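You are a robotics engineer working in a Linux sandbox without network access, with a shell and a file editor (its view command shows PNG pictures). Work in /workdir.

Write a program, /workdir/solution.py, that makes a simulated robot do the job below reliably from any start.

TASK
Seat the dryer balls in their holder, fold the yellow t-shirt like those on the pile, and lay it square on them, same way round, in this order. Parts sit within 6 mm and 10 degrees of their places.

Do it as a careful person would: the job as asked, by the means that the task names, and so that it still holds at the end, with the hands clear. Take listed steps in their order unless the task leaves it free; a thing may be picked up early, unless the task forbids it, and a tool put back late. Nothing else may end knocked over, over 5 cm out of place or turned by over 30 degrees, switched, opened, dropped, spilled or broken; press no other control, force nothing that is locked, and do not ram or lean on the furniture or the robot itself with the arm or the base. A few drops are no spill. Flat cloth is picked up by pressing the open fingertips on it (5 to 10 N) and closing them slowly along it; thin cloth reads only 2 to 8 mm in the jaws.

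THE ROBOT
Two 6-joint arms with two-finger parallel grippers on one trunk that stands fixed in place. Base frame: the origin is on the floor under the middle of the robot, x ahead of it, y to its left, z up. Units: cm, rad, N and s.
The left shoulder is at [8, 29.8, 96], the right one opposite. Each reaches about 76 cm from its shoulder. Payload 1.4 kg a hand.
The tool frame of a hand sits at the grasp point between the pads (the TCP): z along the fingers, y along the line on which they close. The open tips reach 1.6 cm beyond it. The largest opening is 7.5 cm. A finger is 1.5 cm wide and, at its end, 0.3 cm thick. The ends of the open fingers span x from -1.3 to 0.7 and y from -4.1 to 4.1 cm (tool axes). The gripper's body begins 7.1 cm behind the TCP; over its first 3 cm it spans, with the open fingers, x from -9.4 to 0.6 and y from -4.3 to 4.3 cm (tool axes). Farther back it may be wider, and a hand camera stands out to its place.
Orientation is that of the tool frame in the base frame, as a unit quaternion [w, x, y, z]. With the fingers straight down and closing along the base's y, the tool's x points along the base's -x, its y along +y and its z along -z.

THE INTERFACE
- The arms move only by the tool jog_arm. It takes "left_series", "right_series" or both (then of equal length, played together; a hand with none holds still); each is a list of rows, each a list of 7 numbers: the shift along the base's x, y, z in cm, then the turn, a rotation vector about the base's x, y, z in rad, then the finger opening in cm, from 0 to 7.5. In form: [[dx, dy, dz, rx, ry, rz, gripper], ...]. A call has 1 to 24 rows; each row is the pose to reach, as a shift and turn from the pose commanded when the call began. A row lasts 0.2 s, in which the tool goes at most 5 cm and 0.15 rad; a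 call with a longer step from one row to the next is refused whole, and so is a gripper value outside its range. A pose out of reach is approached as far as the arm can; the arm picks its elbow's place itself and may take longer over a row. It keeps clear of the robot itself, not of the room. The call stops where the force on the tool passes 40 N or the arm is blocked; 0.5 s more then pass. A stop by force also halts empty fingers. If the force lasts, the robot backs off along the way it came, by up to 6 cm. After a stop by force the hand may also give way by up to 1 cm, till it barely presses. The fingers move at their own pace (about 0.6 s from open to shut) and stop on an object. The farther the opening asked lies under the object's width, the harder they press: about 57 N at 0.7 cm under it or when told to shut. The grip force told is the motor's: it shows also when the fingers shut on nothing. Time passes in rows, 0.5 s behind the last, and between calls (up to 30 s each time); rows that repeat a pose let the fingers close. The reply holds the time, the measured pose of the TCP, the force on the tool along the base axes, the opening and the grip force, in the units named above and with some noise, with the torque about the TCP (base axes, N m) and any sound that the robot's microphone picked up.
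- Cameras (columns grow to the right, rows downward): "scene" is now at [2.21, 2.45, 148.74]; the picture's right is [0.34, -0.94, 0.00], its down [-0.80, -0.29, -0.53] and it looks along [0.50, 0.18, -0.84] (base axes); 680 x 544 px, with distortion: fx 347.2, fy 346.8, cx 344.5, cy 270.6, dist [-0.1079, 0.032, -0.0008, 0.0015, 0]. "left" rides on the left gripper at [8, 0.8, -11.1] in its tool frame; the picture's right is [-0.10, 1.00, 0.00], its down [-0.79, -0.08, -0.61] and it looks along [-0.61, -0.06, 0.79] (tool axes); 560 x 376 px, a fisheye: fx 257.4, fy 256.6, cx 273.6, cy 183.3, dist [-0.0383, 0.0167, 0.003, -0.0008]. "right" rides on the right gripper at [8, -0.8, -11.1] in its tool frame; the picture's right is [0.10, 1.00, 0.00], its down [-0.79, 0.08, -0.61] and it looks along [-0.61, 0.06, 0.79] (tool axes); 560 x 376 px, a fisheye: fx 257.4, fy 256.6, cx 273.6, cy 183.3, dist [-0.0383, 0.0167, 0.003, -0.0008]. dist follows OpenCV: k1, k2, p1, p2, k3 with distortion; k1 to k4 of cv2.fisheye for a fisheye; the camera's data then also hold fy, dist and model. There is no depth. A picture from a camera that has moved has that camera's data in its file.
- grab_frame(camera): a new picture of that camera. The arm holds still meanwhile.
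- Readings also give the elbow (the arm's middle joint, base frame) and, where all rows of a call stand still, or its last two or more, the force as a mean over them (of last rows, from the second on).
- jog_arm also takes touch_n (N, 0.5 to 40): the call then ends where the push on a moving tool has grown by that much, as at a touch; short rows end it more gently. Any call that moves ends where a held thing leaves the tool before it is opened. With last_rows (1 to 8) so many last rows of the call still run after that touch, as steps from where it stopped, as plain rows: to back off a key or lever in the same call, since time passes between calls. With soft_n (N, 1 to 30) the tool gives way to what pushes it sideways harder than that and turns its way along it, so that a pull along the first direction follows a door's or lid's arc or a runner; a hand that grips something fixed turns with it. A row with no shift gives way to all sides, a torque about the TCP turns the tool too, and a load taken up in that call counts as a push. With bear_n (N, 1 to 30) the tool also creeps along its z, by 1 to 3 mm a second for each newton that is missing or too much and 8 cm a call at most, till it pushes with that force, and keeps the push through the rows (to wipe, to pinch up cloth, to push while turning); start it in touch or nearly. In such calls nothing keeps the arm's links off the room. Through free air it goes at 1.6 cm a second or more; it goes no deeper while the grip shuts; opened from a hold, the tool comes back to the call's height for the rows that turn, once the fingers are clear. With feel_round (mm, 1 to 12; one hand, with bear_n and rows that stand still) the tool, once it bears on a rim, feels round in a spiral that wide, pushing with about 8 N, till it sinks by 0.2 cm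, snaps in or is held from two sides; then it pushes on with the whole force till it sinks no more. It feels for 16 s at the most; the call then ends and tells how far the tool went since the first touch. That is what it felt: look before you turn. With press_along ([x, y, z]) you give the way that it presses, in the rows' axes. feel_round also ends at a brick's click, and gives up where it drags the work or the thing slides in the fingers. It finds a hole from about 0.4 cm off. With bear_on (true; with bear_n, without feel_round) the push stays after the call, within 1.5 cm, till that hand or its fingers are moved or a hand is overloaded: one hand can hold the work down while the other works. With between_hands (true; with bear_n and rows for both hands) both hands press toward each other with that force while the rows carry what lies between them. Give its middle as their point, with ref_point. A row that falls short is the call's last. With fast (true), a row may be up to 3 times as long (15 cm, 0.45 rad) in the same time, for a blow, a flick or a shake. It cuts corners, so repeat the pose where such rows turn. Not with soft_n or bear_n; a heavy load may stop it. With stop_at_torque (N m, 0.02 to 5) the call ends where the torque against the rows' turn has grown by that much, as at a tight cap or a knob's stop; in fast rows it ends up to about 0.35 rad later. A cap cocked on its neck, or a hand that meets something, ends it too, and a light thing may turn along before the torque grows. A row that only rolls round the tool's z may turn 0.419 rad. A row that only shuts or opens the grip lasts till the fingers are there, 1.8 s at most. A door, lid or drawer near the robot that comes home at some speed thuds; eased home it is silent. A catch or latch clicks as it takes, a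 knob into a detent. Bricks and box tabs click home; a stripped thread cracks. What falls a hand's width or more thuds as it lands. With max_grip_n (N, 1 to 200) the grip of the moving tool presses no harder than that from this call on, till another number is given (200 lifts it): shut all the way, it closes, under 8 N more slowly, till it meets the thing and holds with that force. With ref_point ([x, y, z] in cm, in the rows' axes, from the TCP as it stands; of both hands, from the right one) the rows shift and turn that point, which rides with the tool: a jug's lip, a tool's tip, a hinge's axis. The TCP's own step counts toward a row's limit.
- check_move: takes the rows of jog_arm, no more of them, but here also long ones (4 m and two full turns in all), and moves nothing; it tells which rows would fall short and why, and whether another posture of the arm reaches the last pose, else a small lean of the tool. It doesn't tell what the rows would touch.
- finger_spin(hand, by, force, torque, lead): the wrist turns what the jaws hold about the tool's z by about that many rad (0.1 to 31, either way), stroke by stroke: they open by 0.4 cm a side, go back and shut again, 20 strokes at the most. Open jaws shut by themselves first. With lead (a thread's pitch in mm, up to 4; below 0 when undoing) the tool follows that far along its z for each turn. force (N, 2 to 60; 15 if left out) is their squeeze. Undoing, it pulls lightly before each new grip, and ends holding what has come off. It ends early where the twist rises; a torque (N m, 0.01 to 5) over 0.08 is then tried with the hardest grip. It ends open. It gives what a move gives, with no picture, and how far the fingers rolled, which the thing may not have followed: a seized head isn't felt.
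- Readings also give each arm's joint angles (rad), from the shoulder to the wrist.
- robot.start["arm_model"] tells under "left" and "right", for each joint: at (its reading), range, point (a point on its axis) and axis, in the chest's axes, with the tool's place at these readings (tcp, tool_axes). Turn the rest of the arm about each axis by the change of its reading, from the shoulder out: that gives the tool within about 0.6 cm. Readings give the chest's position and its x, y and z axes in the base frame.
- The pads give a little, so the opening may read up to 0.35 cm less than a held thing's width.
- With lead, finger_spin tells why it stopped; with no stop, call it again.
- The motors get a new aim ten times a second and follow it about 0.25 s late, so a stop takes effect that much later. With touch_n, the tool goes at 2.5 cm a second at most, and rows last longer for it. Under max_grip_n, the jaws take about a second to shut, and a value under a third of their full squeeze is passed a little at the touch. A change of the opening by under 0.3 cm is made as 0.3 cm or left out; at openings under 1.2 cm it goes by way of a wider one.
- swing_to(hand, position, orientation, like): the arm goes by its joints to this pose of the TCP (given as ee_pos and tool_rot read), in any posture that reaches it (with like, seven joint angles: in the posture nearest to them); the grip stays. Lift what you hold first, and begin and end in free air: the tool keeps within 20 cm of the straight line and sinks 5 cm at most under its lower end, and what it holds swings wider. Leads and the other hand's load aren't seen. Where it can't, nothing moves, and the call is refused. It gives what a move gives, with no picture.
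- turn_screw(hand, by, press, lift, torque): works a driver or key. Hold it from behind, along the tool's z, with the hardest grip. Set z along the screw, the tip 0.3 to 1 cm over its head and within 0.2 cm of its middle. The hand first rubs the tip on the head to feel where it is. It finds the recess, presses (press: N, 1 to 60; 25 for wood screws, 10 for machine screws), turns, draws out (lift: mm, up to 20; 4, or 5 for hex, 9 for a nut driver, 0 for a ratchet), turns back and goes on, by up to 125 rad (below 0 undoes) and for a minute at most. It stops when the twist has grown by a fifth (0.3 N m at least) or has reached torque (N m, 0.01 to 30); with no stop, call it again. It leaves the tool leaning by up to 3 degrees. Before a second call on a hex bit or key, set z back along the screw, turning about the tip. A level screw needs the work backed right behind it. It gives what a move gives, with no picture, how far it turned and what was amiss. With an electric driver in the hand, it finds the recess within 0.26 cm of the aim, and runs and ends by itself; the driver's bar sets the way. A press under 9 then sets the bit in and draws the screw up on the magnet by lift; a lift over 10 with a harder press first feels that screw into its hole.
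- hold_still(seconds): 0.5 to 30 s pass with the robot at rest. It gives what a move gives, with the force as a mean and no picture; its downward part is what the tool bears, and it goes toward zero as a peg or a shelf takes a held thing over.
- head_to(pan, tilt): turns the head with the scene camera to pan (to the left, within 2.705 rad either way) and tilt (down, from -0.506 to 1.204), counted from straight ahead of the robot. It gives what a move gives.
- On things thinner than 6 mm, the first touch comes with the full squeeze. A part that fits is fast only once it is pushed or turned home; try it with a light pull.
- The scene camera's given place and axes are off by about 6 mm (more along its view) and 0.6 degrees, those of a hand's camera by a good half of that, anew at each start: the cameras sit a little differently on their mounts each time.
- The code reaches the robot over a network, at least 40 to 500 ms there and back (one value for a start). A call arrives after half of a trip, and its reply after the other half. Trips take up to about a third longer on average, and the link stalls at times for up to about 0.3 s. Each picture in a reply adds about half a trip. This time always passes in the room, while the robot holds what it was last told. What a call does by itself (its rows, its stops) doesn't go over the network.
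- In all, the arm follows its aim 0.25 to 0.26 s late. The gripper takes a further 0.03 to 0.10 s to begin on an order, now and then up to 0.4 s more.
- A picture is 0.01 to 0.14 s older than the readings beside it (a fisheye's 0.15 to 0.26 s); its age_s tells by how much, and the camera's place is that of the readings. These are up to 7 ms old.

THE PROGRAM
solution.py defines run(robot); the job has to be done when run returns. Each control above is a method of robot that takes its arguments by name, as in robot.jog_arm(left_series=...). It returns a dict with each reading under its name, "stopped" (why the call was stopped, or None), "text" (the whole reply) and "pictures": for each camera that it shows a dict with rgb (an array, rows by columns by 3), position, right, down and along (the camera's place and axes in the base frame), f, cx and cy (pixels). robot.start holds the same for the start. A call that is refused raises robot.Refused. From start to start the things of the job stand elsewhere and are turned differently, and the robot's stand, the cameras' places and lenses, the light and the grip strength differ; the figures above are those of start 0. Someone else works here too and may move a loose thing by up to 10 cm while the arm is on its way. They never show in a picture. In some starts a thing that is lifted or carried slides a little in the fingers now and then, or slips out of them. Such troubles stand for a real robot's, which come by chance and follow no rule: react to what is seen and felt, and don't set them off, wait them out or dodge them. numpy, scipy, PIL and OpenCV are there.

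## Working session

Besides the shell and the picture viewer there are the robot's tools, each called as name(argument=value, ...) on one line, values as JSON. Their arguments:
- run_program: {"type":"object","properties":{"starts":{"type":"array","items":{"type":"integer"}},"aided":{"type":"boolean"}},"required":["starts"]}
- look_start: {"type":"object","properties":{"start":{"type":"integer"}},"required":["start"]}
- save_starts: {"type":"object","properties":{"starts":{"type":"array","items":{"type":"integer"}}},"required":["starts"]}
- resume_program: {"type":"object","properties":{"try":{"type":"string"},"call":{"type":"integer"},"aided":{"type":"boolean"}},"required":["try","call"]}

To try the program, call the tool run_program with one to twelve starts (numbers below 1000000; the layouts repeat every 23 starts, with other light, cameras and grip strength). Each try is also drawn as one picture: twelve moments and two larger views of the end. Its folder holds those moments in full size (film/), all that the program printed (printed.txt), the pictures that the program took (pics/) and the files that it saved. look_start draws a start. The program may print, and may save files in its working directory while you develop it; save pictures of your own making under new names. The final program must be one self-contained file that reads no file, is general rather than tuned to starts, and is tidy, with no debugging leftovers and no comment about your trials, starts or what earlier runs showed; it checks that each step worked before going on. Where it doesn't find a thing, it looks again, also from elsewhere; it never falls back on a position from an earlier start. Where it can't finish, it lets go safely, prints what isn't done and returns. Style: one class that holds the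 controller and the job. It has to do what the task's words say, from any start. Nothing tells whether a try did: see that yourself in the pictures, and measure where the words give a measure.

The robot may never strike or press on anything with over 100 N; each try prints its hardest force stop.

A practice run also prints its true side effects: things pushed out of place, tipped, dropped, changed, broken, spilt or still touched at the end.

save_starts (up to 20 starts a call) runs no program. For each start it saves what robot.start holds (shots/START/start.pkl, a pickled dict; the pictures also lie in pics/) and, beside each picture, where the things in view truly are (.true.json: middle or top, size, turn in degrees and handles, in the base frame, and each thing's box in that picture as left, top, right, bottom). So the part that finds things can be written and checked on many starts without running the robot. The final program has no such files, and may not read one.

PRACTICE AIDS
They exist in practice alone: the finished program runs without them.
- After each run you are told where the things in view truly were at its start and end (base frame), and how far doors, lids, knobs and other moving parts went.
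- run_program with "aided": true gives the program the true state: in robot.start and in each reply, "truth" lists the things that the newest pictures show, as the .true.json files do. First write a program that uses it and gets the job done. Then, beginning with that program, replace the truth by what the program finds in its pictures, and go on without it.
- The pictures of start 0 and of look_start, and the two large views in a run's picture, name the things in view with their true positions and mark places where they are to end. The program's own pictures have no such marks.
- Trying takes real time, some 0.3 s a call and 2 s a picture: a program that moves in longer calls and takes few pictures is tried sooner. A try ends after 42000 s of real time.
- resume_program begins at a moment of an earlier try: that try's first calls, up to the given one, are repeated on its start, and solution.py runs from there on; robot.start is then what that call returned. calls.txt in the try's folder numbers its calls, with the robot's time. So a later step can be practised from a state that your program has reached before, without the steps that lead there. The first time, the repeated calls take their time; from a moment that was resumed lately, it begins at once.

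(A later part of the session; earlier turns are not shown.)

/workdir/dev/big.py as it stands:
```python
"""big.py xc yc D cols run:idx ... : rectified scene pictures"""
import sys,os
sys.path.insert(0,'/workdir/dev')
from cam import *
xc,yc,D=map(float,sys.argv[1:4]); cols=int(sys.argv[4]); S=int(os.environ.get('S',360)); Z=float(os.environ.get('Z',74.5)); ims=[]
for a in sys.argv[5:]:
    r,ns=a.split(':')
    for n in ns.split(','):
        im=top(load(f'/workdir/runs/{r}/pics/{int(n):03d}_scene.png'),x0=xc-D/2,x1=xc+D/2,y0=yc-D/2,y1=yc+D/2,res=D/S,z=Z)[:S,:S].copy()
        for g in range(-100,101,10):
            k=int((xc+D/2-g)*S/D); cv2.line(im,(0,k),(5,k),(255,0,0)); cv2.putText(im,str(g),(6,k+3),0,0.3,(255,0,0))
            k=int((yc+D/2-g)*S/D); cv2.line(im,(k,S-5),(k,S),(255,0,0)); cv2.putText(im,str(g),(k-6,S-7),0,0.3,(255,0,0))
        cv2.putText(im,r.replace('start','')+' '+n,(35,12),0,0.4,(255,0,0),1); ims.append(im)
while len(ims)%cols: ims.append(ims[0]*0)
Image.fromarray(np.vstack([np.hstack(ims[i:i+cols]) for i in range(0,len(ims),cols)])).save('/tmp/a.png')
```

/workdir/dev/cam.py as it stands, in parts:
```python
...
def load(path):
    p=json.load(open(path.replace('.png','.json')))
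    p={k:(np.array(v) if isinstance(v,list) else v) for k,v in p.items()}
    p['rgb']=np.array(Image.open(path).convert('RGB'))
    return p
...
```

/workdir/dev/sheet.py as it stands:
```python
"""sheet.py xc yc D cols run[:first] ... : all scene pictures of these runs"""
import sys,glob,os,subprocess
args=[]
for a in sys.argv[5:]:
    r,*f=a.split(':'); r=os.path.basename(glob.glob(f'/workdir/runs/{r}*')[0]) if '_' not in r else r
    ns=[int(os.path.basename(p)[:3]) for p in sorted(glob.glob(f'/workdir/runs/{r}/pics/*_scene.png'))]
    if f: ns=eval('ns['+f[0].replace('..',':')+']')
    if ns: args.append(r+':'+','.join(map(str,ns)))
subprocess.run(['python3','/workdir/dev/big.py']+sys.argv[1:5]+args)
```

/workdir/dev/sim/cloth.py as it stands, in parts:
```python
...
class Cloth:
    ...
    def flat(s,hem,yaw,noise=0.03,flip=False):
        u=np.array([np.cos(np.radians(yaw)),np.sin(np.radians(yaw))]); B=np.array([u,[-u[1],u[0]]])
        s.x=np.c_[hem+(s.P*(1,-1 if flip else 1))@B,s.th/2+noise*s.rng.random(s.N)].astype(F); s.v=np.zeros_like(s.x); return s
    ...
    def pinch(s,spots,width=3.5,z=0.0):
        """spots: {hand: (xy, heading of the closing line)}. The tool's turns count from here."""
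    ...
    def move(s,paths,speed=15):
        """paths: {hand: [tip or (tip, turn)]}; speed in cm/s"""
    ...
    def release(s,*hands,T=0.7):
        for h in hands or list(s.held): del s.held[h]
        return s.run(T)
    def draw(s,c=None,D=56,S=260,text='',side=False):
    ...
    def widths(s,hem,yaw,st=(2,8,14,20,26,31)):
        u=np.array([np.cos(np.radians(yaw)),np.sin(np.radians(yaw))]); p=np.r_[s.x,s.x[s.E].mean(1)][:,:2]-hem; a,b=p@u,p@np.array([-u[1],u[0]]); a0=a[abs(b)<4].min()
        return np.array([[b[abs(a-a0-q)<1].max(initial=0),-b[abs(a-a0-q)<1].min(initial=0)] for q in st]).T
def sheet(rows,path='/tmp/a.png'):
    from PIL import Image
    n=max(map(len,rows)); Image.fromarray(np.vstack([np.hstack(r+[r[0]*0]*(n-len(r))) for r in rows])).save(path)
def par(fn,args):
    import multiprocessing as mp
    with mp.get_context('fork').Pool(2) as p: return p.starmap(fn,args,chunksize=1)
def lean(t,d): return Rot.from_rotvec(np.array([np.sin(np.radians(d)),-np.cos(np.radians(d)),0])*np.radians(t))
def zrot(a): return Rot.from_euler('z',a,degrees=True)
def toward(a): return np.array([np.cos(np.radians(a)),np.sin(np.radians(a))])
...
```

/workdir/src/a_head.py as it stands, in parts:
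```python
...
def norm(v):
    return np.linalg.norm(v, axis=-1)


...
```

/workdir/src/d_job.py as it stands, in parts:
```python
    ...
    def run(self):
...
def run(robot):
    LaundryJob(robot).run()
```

View /tmp/a.png

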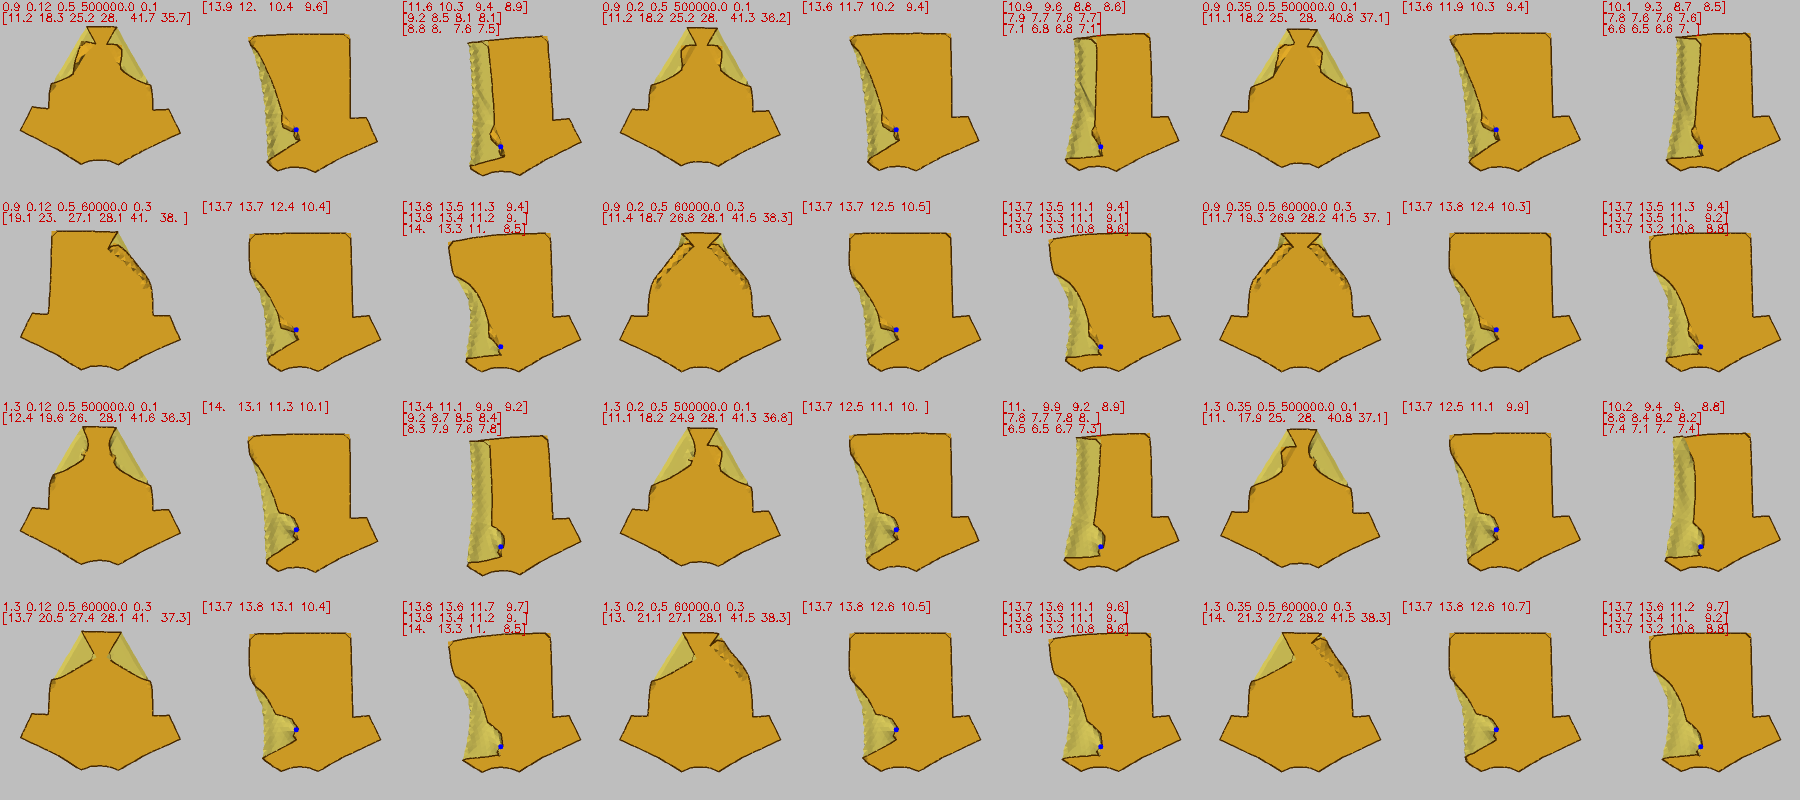

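```bash
cd /workdir/dev/sim && cat > common.py <<'E'
from cloth import *
ENS=[dict(Lg=1.1,mu=0.15,k=5e5),dict(Lg=1.1,mu=0.3,k=2e5),dict(Lg=1.5,mu=0.15,k=2e5),dict(Lg=1.5,mu=0.3,k=5e5)]
O=np.zeros(2)
def new(e,seed=0): return Cloth(**ENS[e],seed=seed).flat(O,0)
def pts(c): return np.r_[c.x,c.x[c.E].mean(1),c.x[c.T].mean(1)][:,:2]
def rect(c):
    im=np.zeros((600,600),np.uint8); m=c.x[:,:2].mean(0)
    for t in np.round((c.x[c.T][:,:,:2]-m)*10+300).astype(np.int32): cv2.fillConvexPoly(im,t,1)
    ct=max(cv2.findContours(im,0,1)[0],key=len); P=(ct[:,0]-300)/10+m
    return P,im.sum()/100
def packet(c,yaw=0):
    P,area=rect(c); loc=lambda y:P@np.array([toward(y),toward(y+90)]).T
    y=min(yaw+np.arange(-44,45.),key=lambda y:np.ptp(loc(y),axis=0).prod()); l=loc(y); L,W=np.ptp(l,axis=0)
    return (l.min(0)+l.max(0))/2@np.array([toward(y),toward(y+90)]),y,L,W,area/L/W
def ptext(c,yaw=0):
    m,y,L,W,f=packet(c,yaw); return f'L{L:.1f} W{W:.1f} fill{f:.2f} y{y:.0f} z{c.x[:,2].max():.1f}'
def near(c,a,b): return c.x[np.linalg.norm(c.P-(a,b),axis=1).argmin(),:2].astype(float)
def arc(b0,b1,ts,h=0.9,z0=0.8): 
    mid,r=(b0+b1)/2,(b0-b1)/2; return [(mid+r*toward(t)[0],z0+h*r*toward(t)[1]) for t in ts]
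def wtext(c): 
    w=c.widths(O,0); return f'{w[0]}\n{w[1]}'
E
cat > x1.py <<'E'
from common import *
def cur(e,inn,back,end):
    c=new(e); ims=[]; D=lambda t='':ims.append(c.draw((19,0),text=t,S=200,D=50))
    c.pinch({1:((1,12.6),-15),-1:((1,-12.6),15)}); c.move({s:[(1,s*12.9,1.3)] for s in (1,-1)})
    for s in (1,-1):
        c.move({s:[(1+back*b,s*(12.9-inn*i),1.3+r*inn) for b,i,r in ((0.14,0.14,0.26),(0.5,0.5,0.39),(0.85,0.85,0.28),(1,1,0.1))]},10); c.release(s,T=0.4)
    D(f'e{e} {inn} {back} {end}')
    for s in (1,-1):
        a,b=near(c,26.5,20*s); b*=s; c.pinch({s:((a,s*b),90)})
        c.move({s:[((a,s*q,z),lean(t,180)) for (q,z),t in zip(arc(b,end,(35,80,130))+[(end,2.3)],(7,21,35,42))]},16); c.release()
    D(wtext(c)); return ims
def two(e,hem,end,ln):
    c=new(e); ims=[]; D=lambda t='':ims.append(c.draw((19,0),text=t,S=200,D=50))
    for s in (1,-1):
        a,b=near(c,26.5,20*s); b*=s; a2,b2=near(c,1,12.6*s); b2*=s; c.pinch({'c':((a,s*b),90),'h':((a2,s*b2),0)})
        ts=(35,80,130)
        c.move({'c':[(a,s*q,z) for q,z in arc(b,end,ts)+[(end,2.3)]],'h':[((a2-0.5,s*q,z),lean(ln*t,90*s)) for (q,z),t in zip(arc(b2,hem,ts)+[(hem,1.5)],(0.2,0.5,0.8,1))]},16); c.release()
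        D(f'e{e} {hem} {end} {ln}\n'+wtext(c))
    return ims
def go(f,*a): return globals()[f](*a)
if __name__=='__main__':
    V=[('cur',7.4,1.0,-1.5),('cur',8.2,0,-3),('two',4,-3,0),('two',4,-3,45),('two',5.5,-1.5,45)]
    R=par(go,[(v[0],e,*v[1:]) for v in V for e in range(4)])
    sheet([sum(R[k:k+4],[]) for k in range(0,len(R),4)])
E
time python3 x1.py 2>&1 | tail -8
```

```text
real	0m45.925s
user	1m30.502s
sys	0m0.089s
```

View /tmp/a.png

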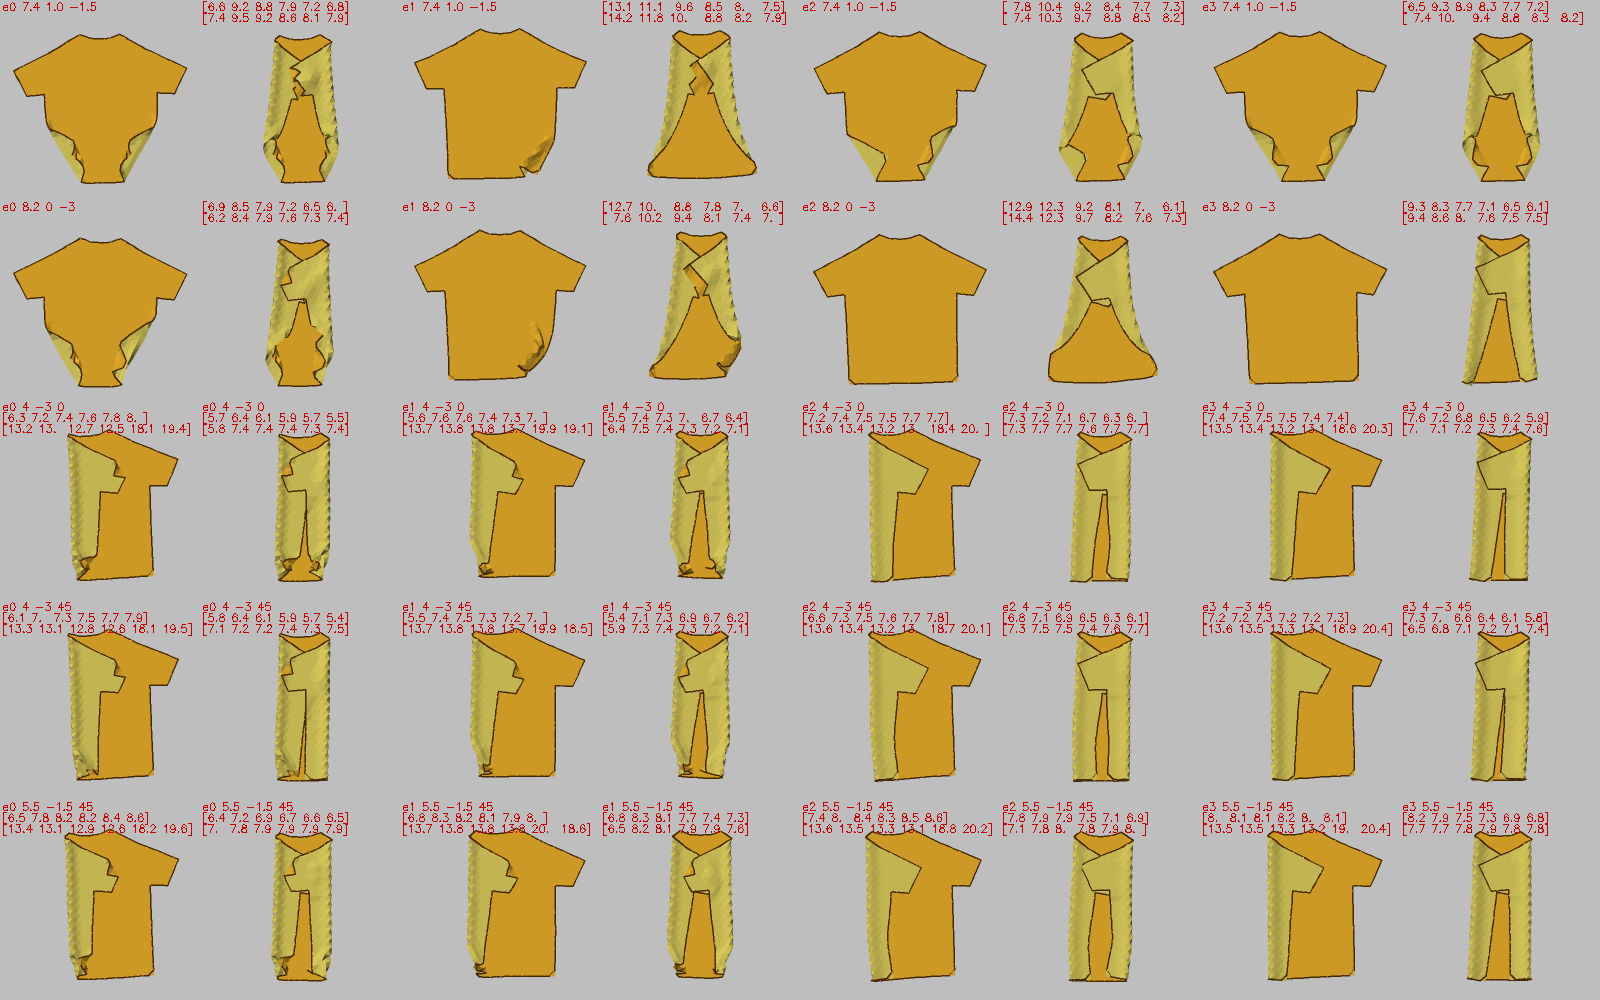

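```bash
cd /workdir/dev/sim && cat >> common.py <<'E'
import pickle
def cached(name,fn):
    p=f'/tmp/sim_{name}.pkl'
    if not os.path.exists(p): pickle.dump(fn(),open(p,'wb'))
    return pickle.load(open(p,'rb'))
def strip(e,hem=6.3,end=0.3,ln=35):
    c=new(e)
    for s in (1,-1):
        a,b=near(c,26.5,20*s); b*=s; a2,b2=near(c,1,12.6*s); b2*=s; c.pinch({'c':((a,s*b),90),'h':((a2,s*b2),0)})
        ts=(35,80,130)
        c.move({'c':[(a,s*q,z) for q,z in arc(b,end,ts)+[(end,2.3)]],'h':[((a2-0.5,s*q,z),lean(ln*t,90*s)) for (q,z),t in zip(arc(b2,hem,ts)+[(hem,1.5)],(0.2,0.5,0.8,1))]},16); c.release()
    return c
def half(c,kind,inb=2.0,ang=0,taut=0.6,over=2.0,ln=0,width=3.2,hz=2.6):
    P=pts(c); top=P[:,0].max(); hem=P[abs(P[:,1])<4,0].min(); sp={}
    for s in (1,-1):
        if kind=='hem': b=(s*P[abs(P[:,0]-hem-3)<1,1]).max()-inb; a=P[abs(P[:,1]-s*b)<0.5,0].min()+1.1
        else: b=(s*P[abs(P[:,0]-top+6)<1,1]).max()-inb; a=P[abs(P[:,1]-s*b)<0.5,0].max()-1.0
        sp[s]=(a,s*b)
    c.pinch({s:(sp[s],ang*s) for s in sp},width); paths={}
    for s,(a,b) in sp.items():
        end=top-over-1.1 if kind=='hem' else hem+top-a-over
        paths[s]=[((q,b+s*taut,z),lean(ln*t,180 if kind=='hem' else 0)) for (q,z),t in zip(arc(a,end,(20,45,70,95,120,150),0.85)+[(end,hz)],(0,0.2,0.4,0.6,0.8,1,1))]
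    c.move(paths,17); return c.release()
def go(f,*a): return f(*a)
E
cat > x2.py <<'E'
from common import *
def f(e,kind,ang,inb,ln):
    c=cached(f'strip{e}',lambda:strip(e)); ims=[c.draw((19,0),text=wtext(c),S=200,D=44)] if ang==0 and kind=='hem' and ln==0 else []
    half(c,kind,inb,ang,ln=ln); return ims+[c.draw(None,text=f'e{e} {kind} {ang} {inb} {ln}\n'+ptext(c),S=200,D=32)]
V=[('hem',0,1.5,0),('hem',0,1.5,-40),('hem',90,1.5,-40),('hem',45,2,-40),('sh',0,2,0),('sh',0,2,40),('sh',90,2,40)]
R=par(f,[(e,*v) for v in V for e in range(4)])
sheet([sum(R[e::4],[]) for e in range(4)])
E
time python3 x2.py 2>&1 | tail -8
```

```text
real	0m49.351s
user	1m36.789s
sys	0m0.183s
```

View /tmp/a.png

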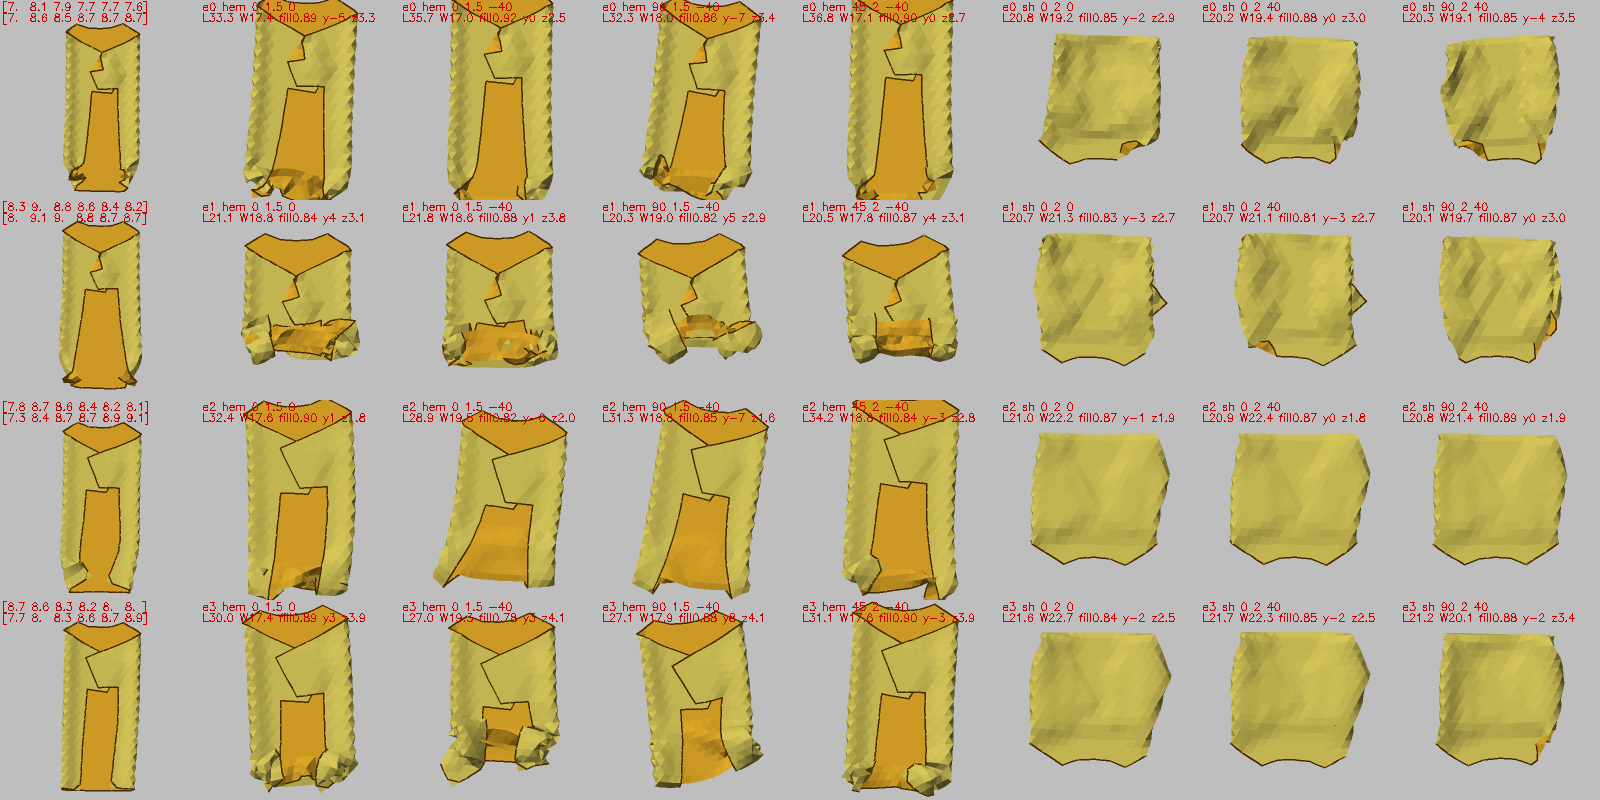

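```bash
cd /workdir/dev/sim && sed -i 's/z0+h\*r\*toward/z0+h*abs(r)*toward/' common.py && sed -i "s/^V=.*/V=[('hem',0,1.5,0),('hem',0,1.5,-40),('hem',90,1.5,-40),('hem',45,2,-40),('hem',0,2.5,-40),('hem',90,3,-40)]/" x2.py && time python3 x2.py 2>&1 | tail -8
```

```text
real	0m33.954s
user	1m6.821s
sys	0m0.129s
```

View /tmp/a.png

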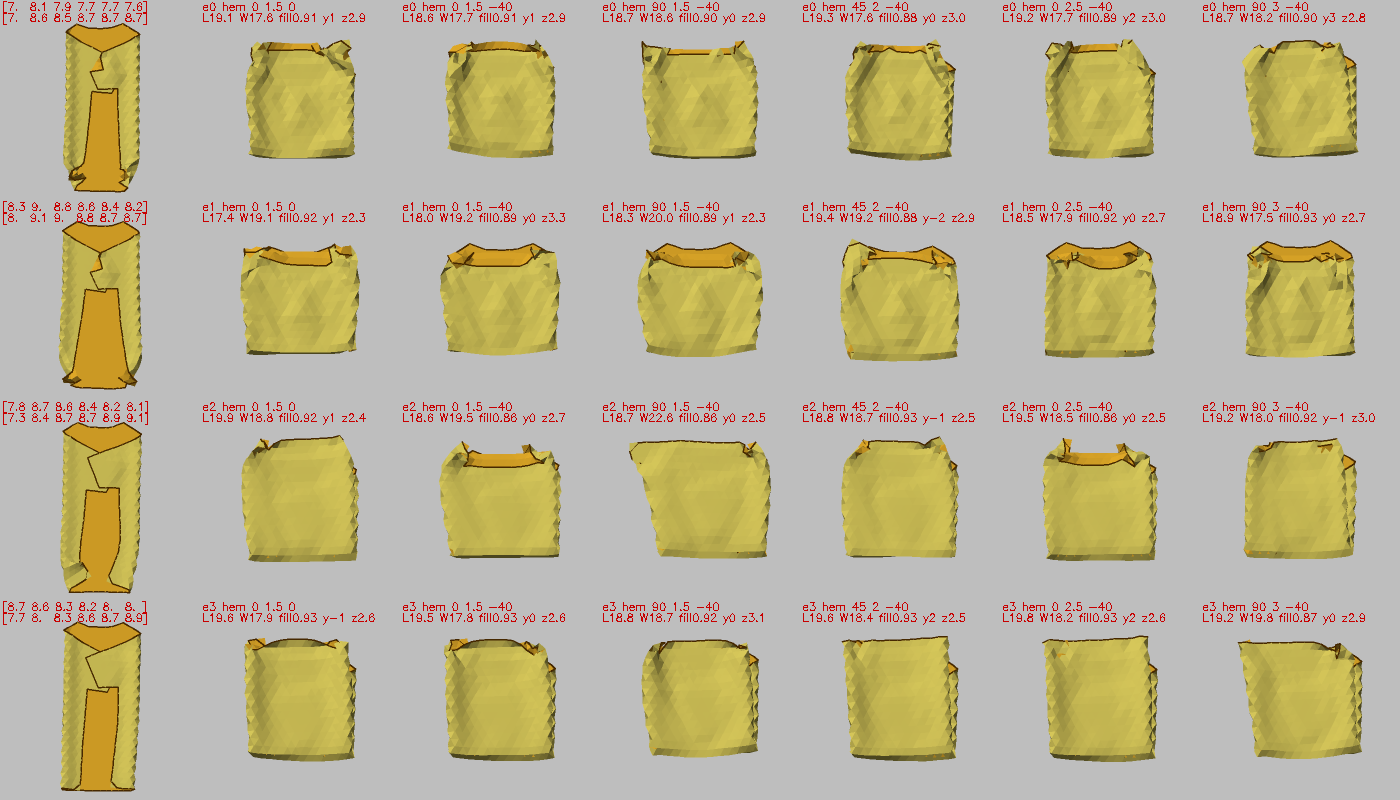

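```bash
cd /workdir/dev/sim && cat >> common.py <<'E'
def pack(e): return cached(f'pack{e}',lambda:half(cached(f'strip{e}',lambda:strip(e)),'hem',2.2,0,ln=-40,over=1.5))
def inside(c,p,d):
    P,_=rect(c); G=p+np.stack(np.meshgrid(*[np.arange(-7,7,0.2)]*2),-1).reshape(-1,2); ct=(P*100).astype(np.float32)
    ok=np.array([cv2.pointPolygonTest(ct,(float(a*100),float(b*100)),True) for a,b in G])>d*100; G=G[ok]; return G[np.linalg.norm(G-p,axis=1).argmin()]
def R2(a): return np.array([toward(a),toward(a+90)])
def score(c):
    m,y,L,W,f=packet(c,c.pile[1]); d=(m-c.pile[0])@R2(c.pile[1]).T; return f'{ptext(c,c.pile[1])}\noff{d}'
E
cat > x3.py <<'E'
from common import *
def corner(e,flip,sa,sb,d=1.4,width=4,tilt=0):
    c=pack(e); c.pile=(np.array([28.,-38]),0); ims=[]; D=lambda t='',ce=None:ims.append(c.draw(ce,text=t,S=190,D=36))
    m,y,L,W,f=packet(c); spot=inside(c,m+np.array([sa*L/2,sb*W/2])@R2(y),d); l=(spot-m)@R2(y).T
    goal=c.pile[0]+(l*(1,-1 if flip else 1))@R2(c.pile[1]); u=(m-spot)/np.linalg.norm(m-spot); hd=np.degrees(np.arctan2(u[1],u[0]))
    back=(c.pile[0]-goal)/np.linalg.norm(c.pile[0]-goal); hb=np.degrees(np.arctan2(back[1],back[0])); turn=(hb-hd+(180 if flip else 0)+180)%360-180
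    c.pinch({0:(spot,hd)},width)
    c.move({0:[(*(spot+u*k),z) for k,z in ((1,5),(4,11),(9,18),(13,25),(13,31))]},15); D(f'e{e} flip{flip} {sa} {sb} turn{turn:.0f}')
    c.move({0:[((*(goal+23*back),31),zrot(turn))]},18); c.run(0.5); D('',c.pile[0])
    c.move({0:[((*(goal+k*back),4+z),lean(tilt*t,hb)*zrot(turn)) for k,z,t in ((22,23,0),(18,19,0.2),(12,14,0.5),(6,8,0.8),(2.5,4,1),(1.3,2,1))]},13); c.release(); D(score(c),c.pile[0]); return ims
V=[(1,-1,1),(1,1,1),(1,-1,-1,1.4,4,30)]
for e in range(4): pack(e)
R=par(corner,[(e,*v) for v in V for e in range(4)])
sheet([sum(R[e::4],[]) for e in range(4)])
E
time python3 x3.py 2>&1 | tail -8
```

```text
real	0m52.340s
user	1m32.603s
sys	0m0.180s
```

View /tmp/a.png

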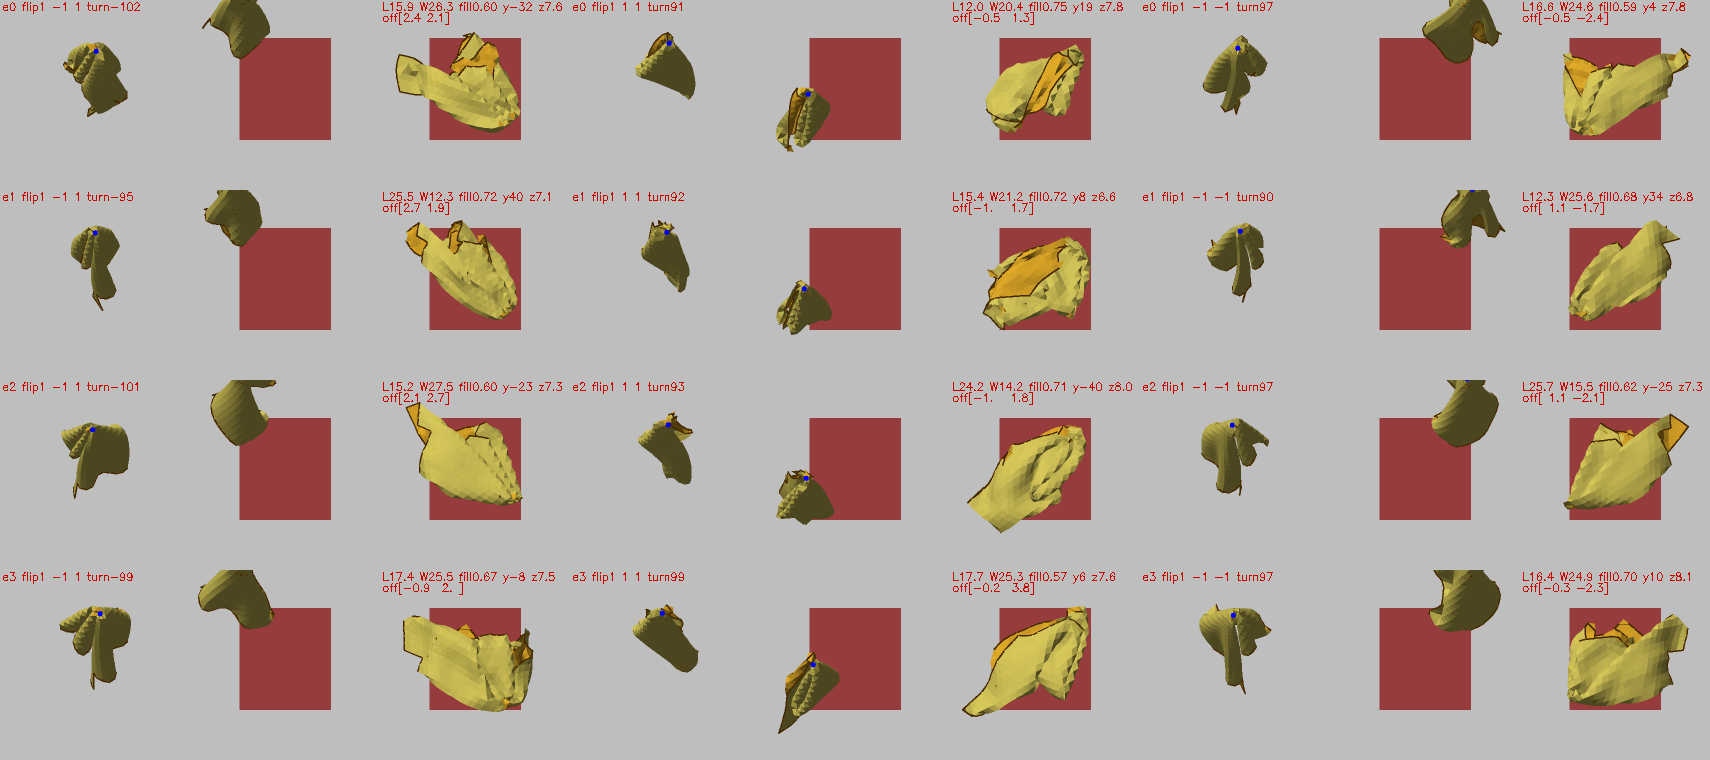

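```bash
cd /workdir && ls runs/021_start85/pics runs/022_start85/pics runs/023_start85/pics runs/024_start85/pics | tr '\n' ' '; cat runs/021_start85/log.txt | cut -c1-220; S=300 Z=77 python3 dev/sheet.py 48 -30 70 5 021_start85 022_start85 023_start85 024_start85
```

```text
runs/021_start85/pics: 125_scene.json 125_scene.png 126_scene.json 126_scene.png 133_scene.json 133_scene.png 135_scene.json 135_scene.png 137_scene.json 137_scene.png 139_scene.json 139_scene.png 142_scene.json 142_scene.png  runs/022_start85/pics: 126_scene.json 126_scene.png 127_scene.json 127_scene.png 134_scene.json 134_scene.png 136_scene.json 136_scene.png 138_scene.json 138_scene.png 140_scene.json 140_scene.png 143_scene.json 143_scene.png  runs/023_start85/pics: 145_scene.json 145_scene.png 146_scene.json 146_scene.png 152_scene.json 152_scene.png  runs/024_start85/pics: 146_scene.json 146_scene.png 147_scene.json 147_scene.png 153_scene.json 153_scene.png LOOK half 211.3 2 area 353 {'centre': [49.8, -4.2, 75.1], 'top_z': 77.4, 'own_corners': [[57.0, 3.3, 75.0], [53.6, -6.9, 75.2], [50.2, -5.0, 74.4], [52.1, -5.9, 75.4]], 'lies_open': 0.33, 'neck': [60.2, -4.2, 74.2]}
  packet [50.2 -4.6] 5.0 22.2 19.3
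  trail [ 79.6 -57.2] 0.4455461596711814 74.00794057887866 62.19073393166717
  style [(-34, 0)] gap 99
  closed right 219.2 [ 45.4 -13.6  74.9] want [ 44.8 -14.1] [0.5, -0.8, 7.1] 0.68
  held [(array([ 62.6, -37.8,  90.1]), 0.6, [-1.5, -0.1, -1.1])]
LOOK drag 223.1 152 area 397 {'centre': [60.3, -34.0, 78.8], 'top_z': 90.2, 'own_corners': [[60.3, -25.7, 74.9], [65.3, -33.6, 77.0], [61.6, -36.1, 77.3], [63.4, -34.0, 78.2]], 'lies_open': 0.23, 'neck': [68.1, -29.1, 74
    [('red ', [47.6, -49.7, 77.0], -115.0), ('teal', [47.5, -50.7, 75.0], -118.0)]
  held [(array([ 65.4, -46.5,  90.6]), 0.4, [-1.1, 0.5, 0.1])]
LOOK drag 225.5 192 area 392 {'centre': [63.9, -41.5, 79.1], 'top_z': 90.5, 'own_corners': [[65.7, -33.3, 74.9], [68.9, -41.7, 77.5], [64.8, -43.5, 77.9], [66.9, -41.5, 78.6]], 'lies_open': 0.22, 'neck': [72.6, -38.6, 74
    [('red ', [47.6, -49.7, 77.0], -115.0), ('teal', [47.5, -50.7, 75.0], -118.0)]
  held [(array([ 60.5, -51.1,  90.3]), 0.38, [3.7, -1.0, -0.3])]
LOOK drag 227.5 237 area 304 {'centre': [61.6, -45.2, 79.0], 'top_z': 90.2, 'own_corners': [[67.2, -38.6, 74.9], [65.8, -47.7, 77.4], [61.4, -47.4, 77.5], [64.3, -46.3, 78.6]], 'lies_open': 0.23, 'neck': [70.6, -46.6, 74
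    [('red ', [47.6, -49.7, 77.0], -115.0), ('teal', [47.5, -50.7, 75.0], -118.0)]
  held [(array([ 45.2, -51. ,  85.8]), 0.34, [1.1, 0.6, 0.2])]
LOOK drag 230.2 303 area 254 {'centre': [53.6, -46.0, 79.1], 'top_z': 86.7, 'own_corners': [[63.6, -44.7, 74.9], [55.6, -50.4, 79.2], [53.5, -46.4, 79.1], [55.5, -48.6, 80.1]], 'lies_open': 0.28, 'neck': [59.6, -52.7, 75
    [('red ', [47.6, -49.7, 77.0], -115.0), ('teal', [47.5, -50.7, 75.0], -118.0)]
LOOK drag 235.7 391 area 376 {'centre': [48.9, -47.3, 78.6], 'top_z': 81.3, 'own_corners': [[59.9, -45.4, 76.8], [50.7, -51.5, 78.9], [48.8, -47.8, 78.5], [50.6, -49.8, 79.7]], 'lies_open': 0.31, 'neck': [57.2, -53.4, 77
    [('red ', [47.6, -49.7, 77.0], -115.0), ('teal', [47.5, -50.7, 75.0], -118.0)]
```

View /tmp/a.png

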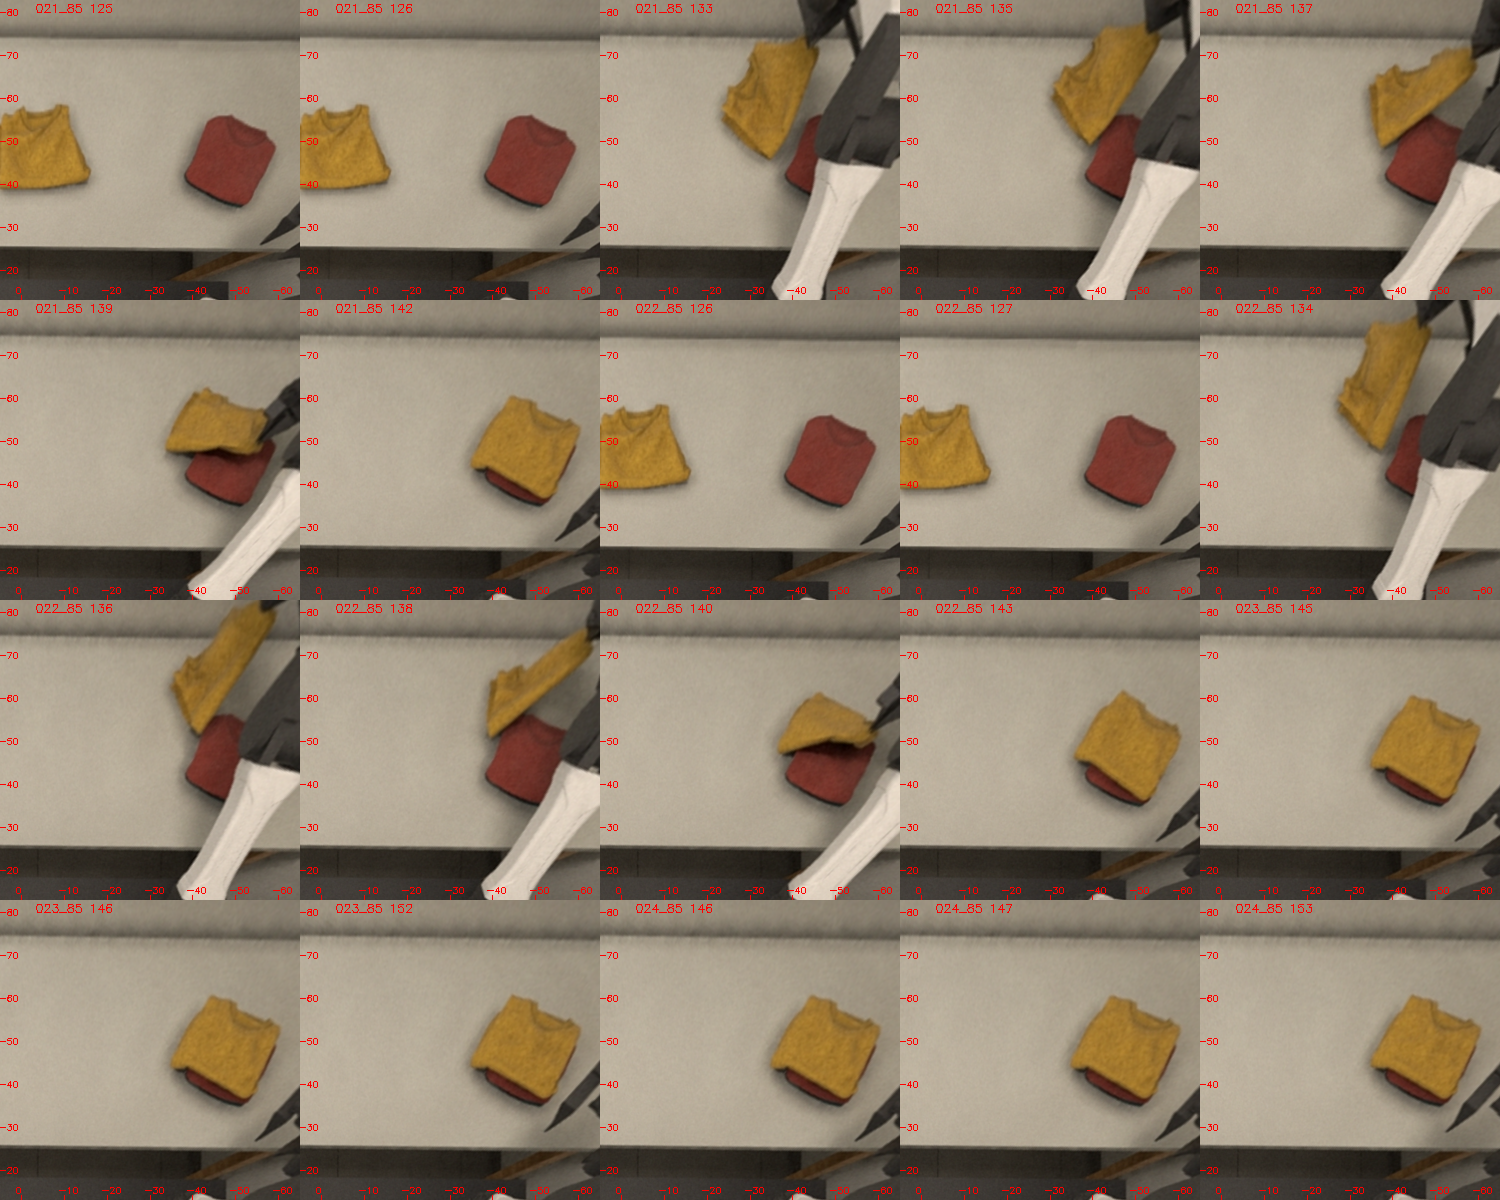

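```bash
cd /workdir/dev/sim && cat > x4.py <<'E'
from common import *
ENS+=[dict(Lg=1.5,mu=0.25,muc=1.0),dict(Lg=1.8,mu=0.2,muc=0.8,comp=0.3),dict(Lg=1.3,mu=0.2,muc=1.0,comp=0.5,th=0.45),dict(Lg=1.3,mu=0.2,muc=0.8,comp=1)]
def rot(c,ang,to):
    m=packet(c)[0]; c.x[:,:2]=(c.x[:,:2]-m)@R2(ang)+to; c.v*=0; c.key=c.key[:0]; return c
def tow(e):
    c=cached(f'shp{e}',lambda:half(cached(f'strip{e}',lambda:strip(e,5.5,-1)),'sh',2,0,ln=40)); rot(c,180,(50.2,-4.6)); c.pile=(np.array([47.6,-49.7]),-25); ims=[]; D=lambda t='',ce=None:ims.append(c.draw(ce,text=t,S=200,D=44))
    D(f'e{e} '+ptext(c)); m,y,L,W,f=packet(c); spot=inside(c,m+np.array([-L/2,-W/2])@R2(y),1.1); c.pinch({0:(spot,45)},4)
    for p,t in (([(46,-16,8),(52,-27,14),(62.6,-37.8,16)],60),([(65.4,-46.5,16.5)],40),([(60.5,-51.1,16.3)],0),([(45.2,-51,11.8)],-25)):
        c.move({0:[(q,zrot(t*(k+1)/len(p))) for k,q in enumerate(p)]},12); c.run(0.3); D('',(55,-40))
    c.move({0:[(38,-52.5,7),(36.5,-53,5.7)]},12); c.release(); D(score(c),(50,-48))
    return ims
R=par(tow,[(e,) for e in (0,3,4,5,6,7)])
sheet(R)
E
time python3 x4.py 2>&1 | tail -8
```

```text
real	0m34.884s
user	1m8.267s
sys	0m0.085s
```

View /tmp/a.png

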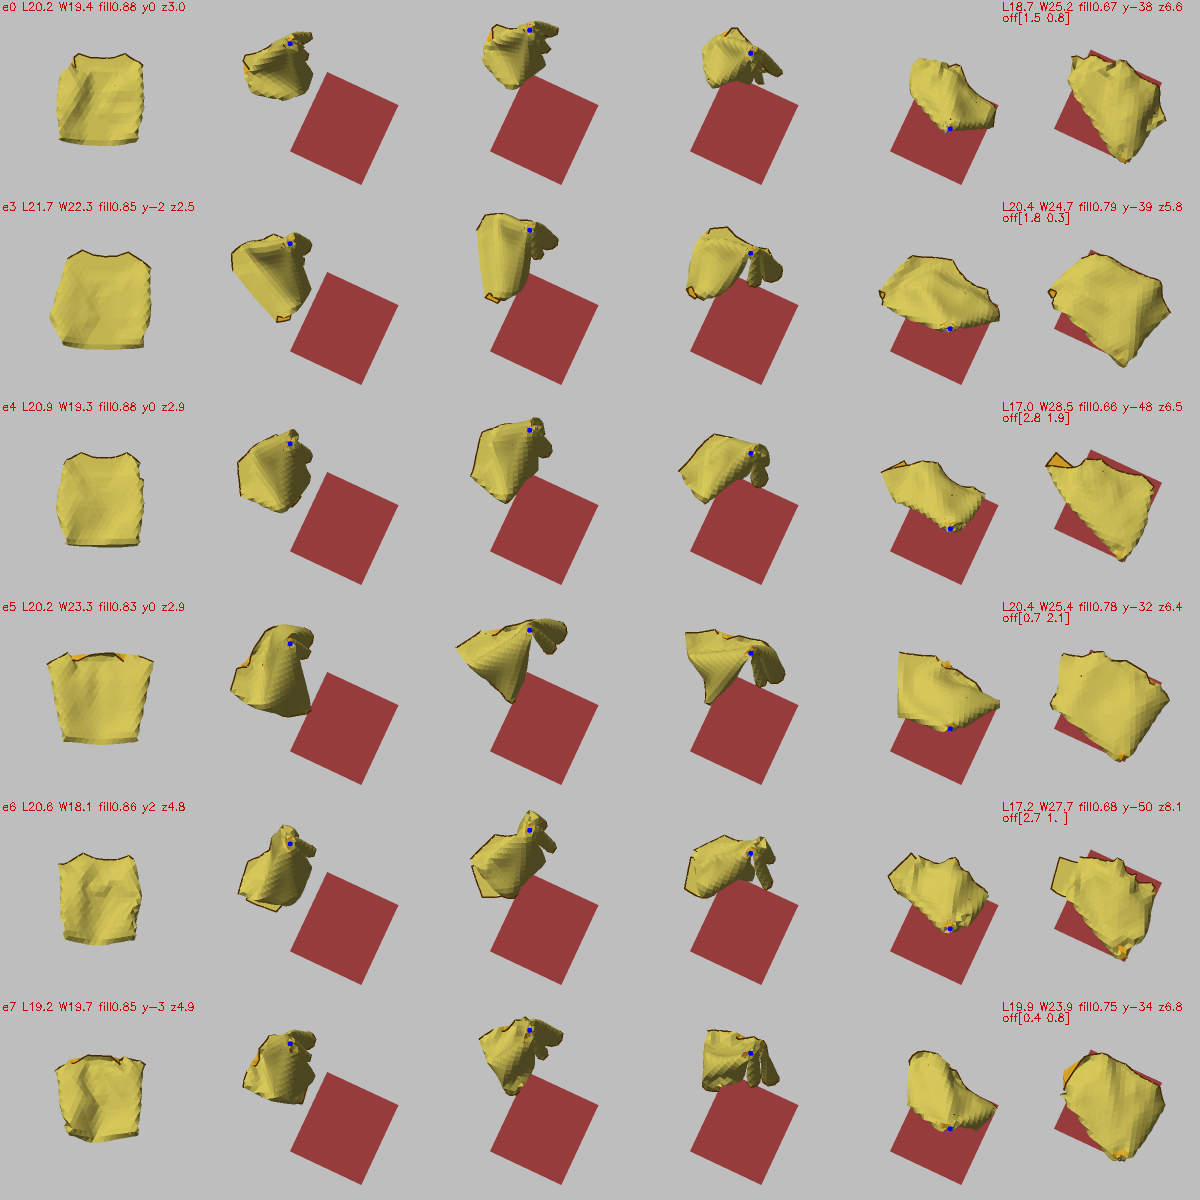

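```bash
cd /workdir/dev/sim && cat >> common.py <<'E'
def rot(c,ang,to):
    m=packet(c)[0]; c.x[:,:2]=(c.x[:,:2]-m)@R2(ang)+to; c.v*=0; c.key=c.key[:0]; return c
def shp(e): return rot(cached(f'shq{e}',lambda:half(cached(f'stripn{e}',lambda:strip(e,5.3,-1.5)),'sh',2,0,ln=40)),180,(0,0))
def hd(u): return np.degrees(np.arctan2(u[1],u[0]))
def un(u): return u/np.linalg.norm(u)
E
cat > x5.py <<'E'
from common import *
def drag(e,sa,sb,h,ang=0,d=1.5,width=4):
    c=shp(e); ims=[]; D=lambda t='',ce=None:ims.append(c.draw(ce,text=t,S=170,D=36))
    m,y,L,W,f=packet(c); spot=inside(c,m+np.array([sa*L/2,sb*W/2])@R2(y),d); u=un(spot-m); c.pile=(m+36*u,y); goal=spot+36*u
    if (sa,sb,h)==V[0][:3]: D(f'e{e} '+ptext(c))
    c.pinch({0:(spot,hd(u)+ang)},width)
    c.move({0:[(*(spot+u*1),3),(*(spot+u*6),h),(*(spot+u*20),h+0.5)]},10); D(f'{sa} {sb} h{h} {ang}',c.pile[0]-8*u)
    c.move({0:[(*(goal-4*u),max(h,7)),(*goal,5.7)]},10); c.release(); D(score(c),c.pile[0]); return ims
V=[(1,-1,7),(0,-1,7),(0,-1,11),(-1,-1,7),(-1,0,8)]
par(shp,[(e,) for e in range(4)])
R=par(drag,[(e,*v) for v in V for e in range(4)])
sheet([sum(R[e::4],[]) for e in range(4)])
E
time python3 x5.py 2>&1 | tail -8
```

```text
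real	1m0.193s
user	1m57.675s
sys	0m0.235s
```

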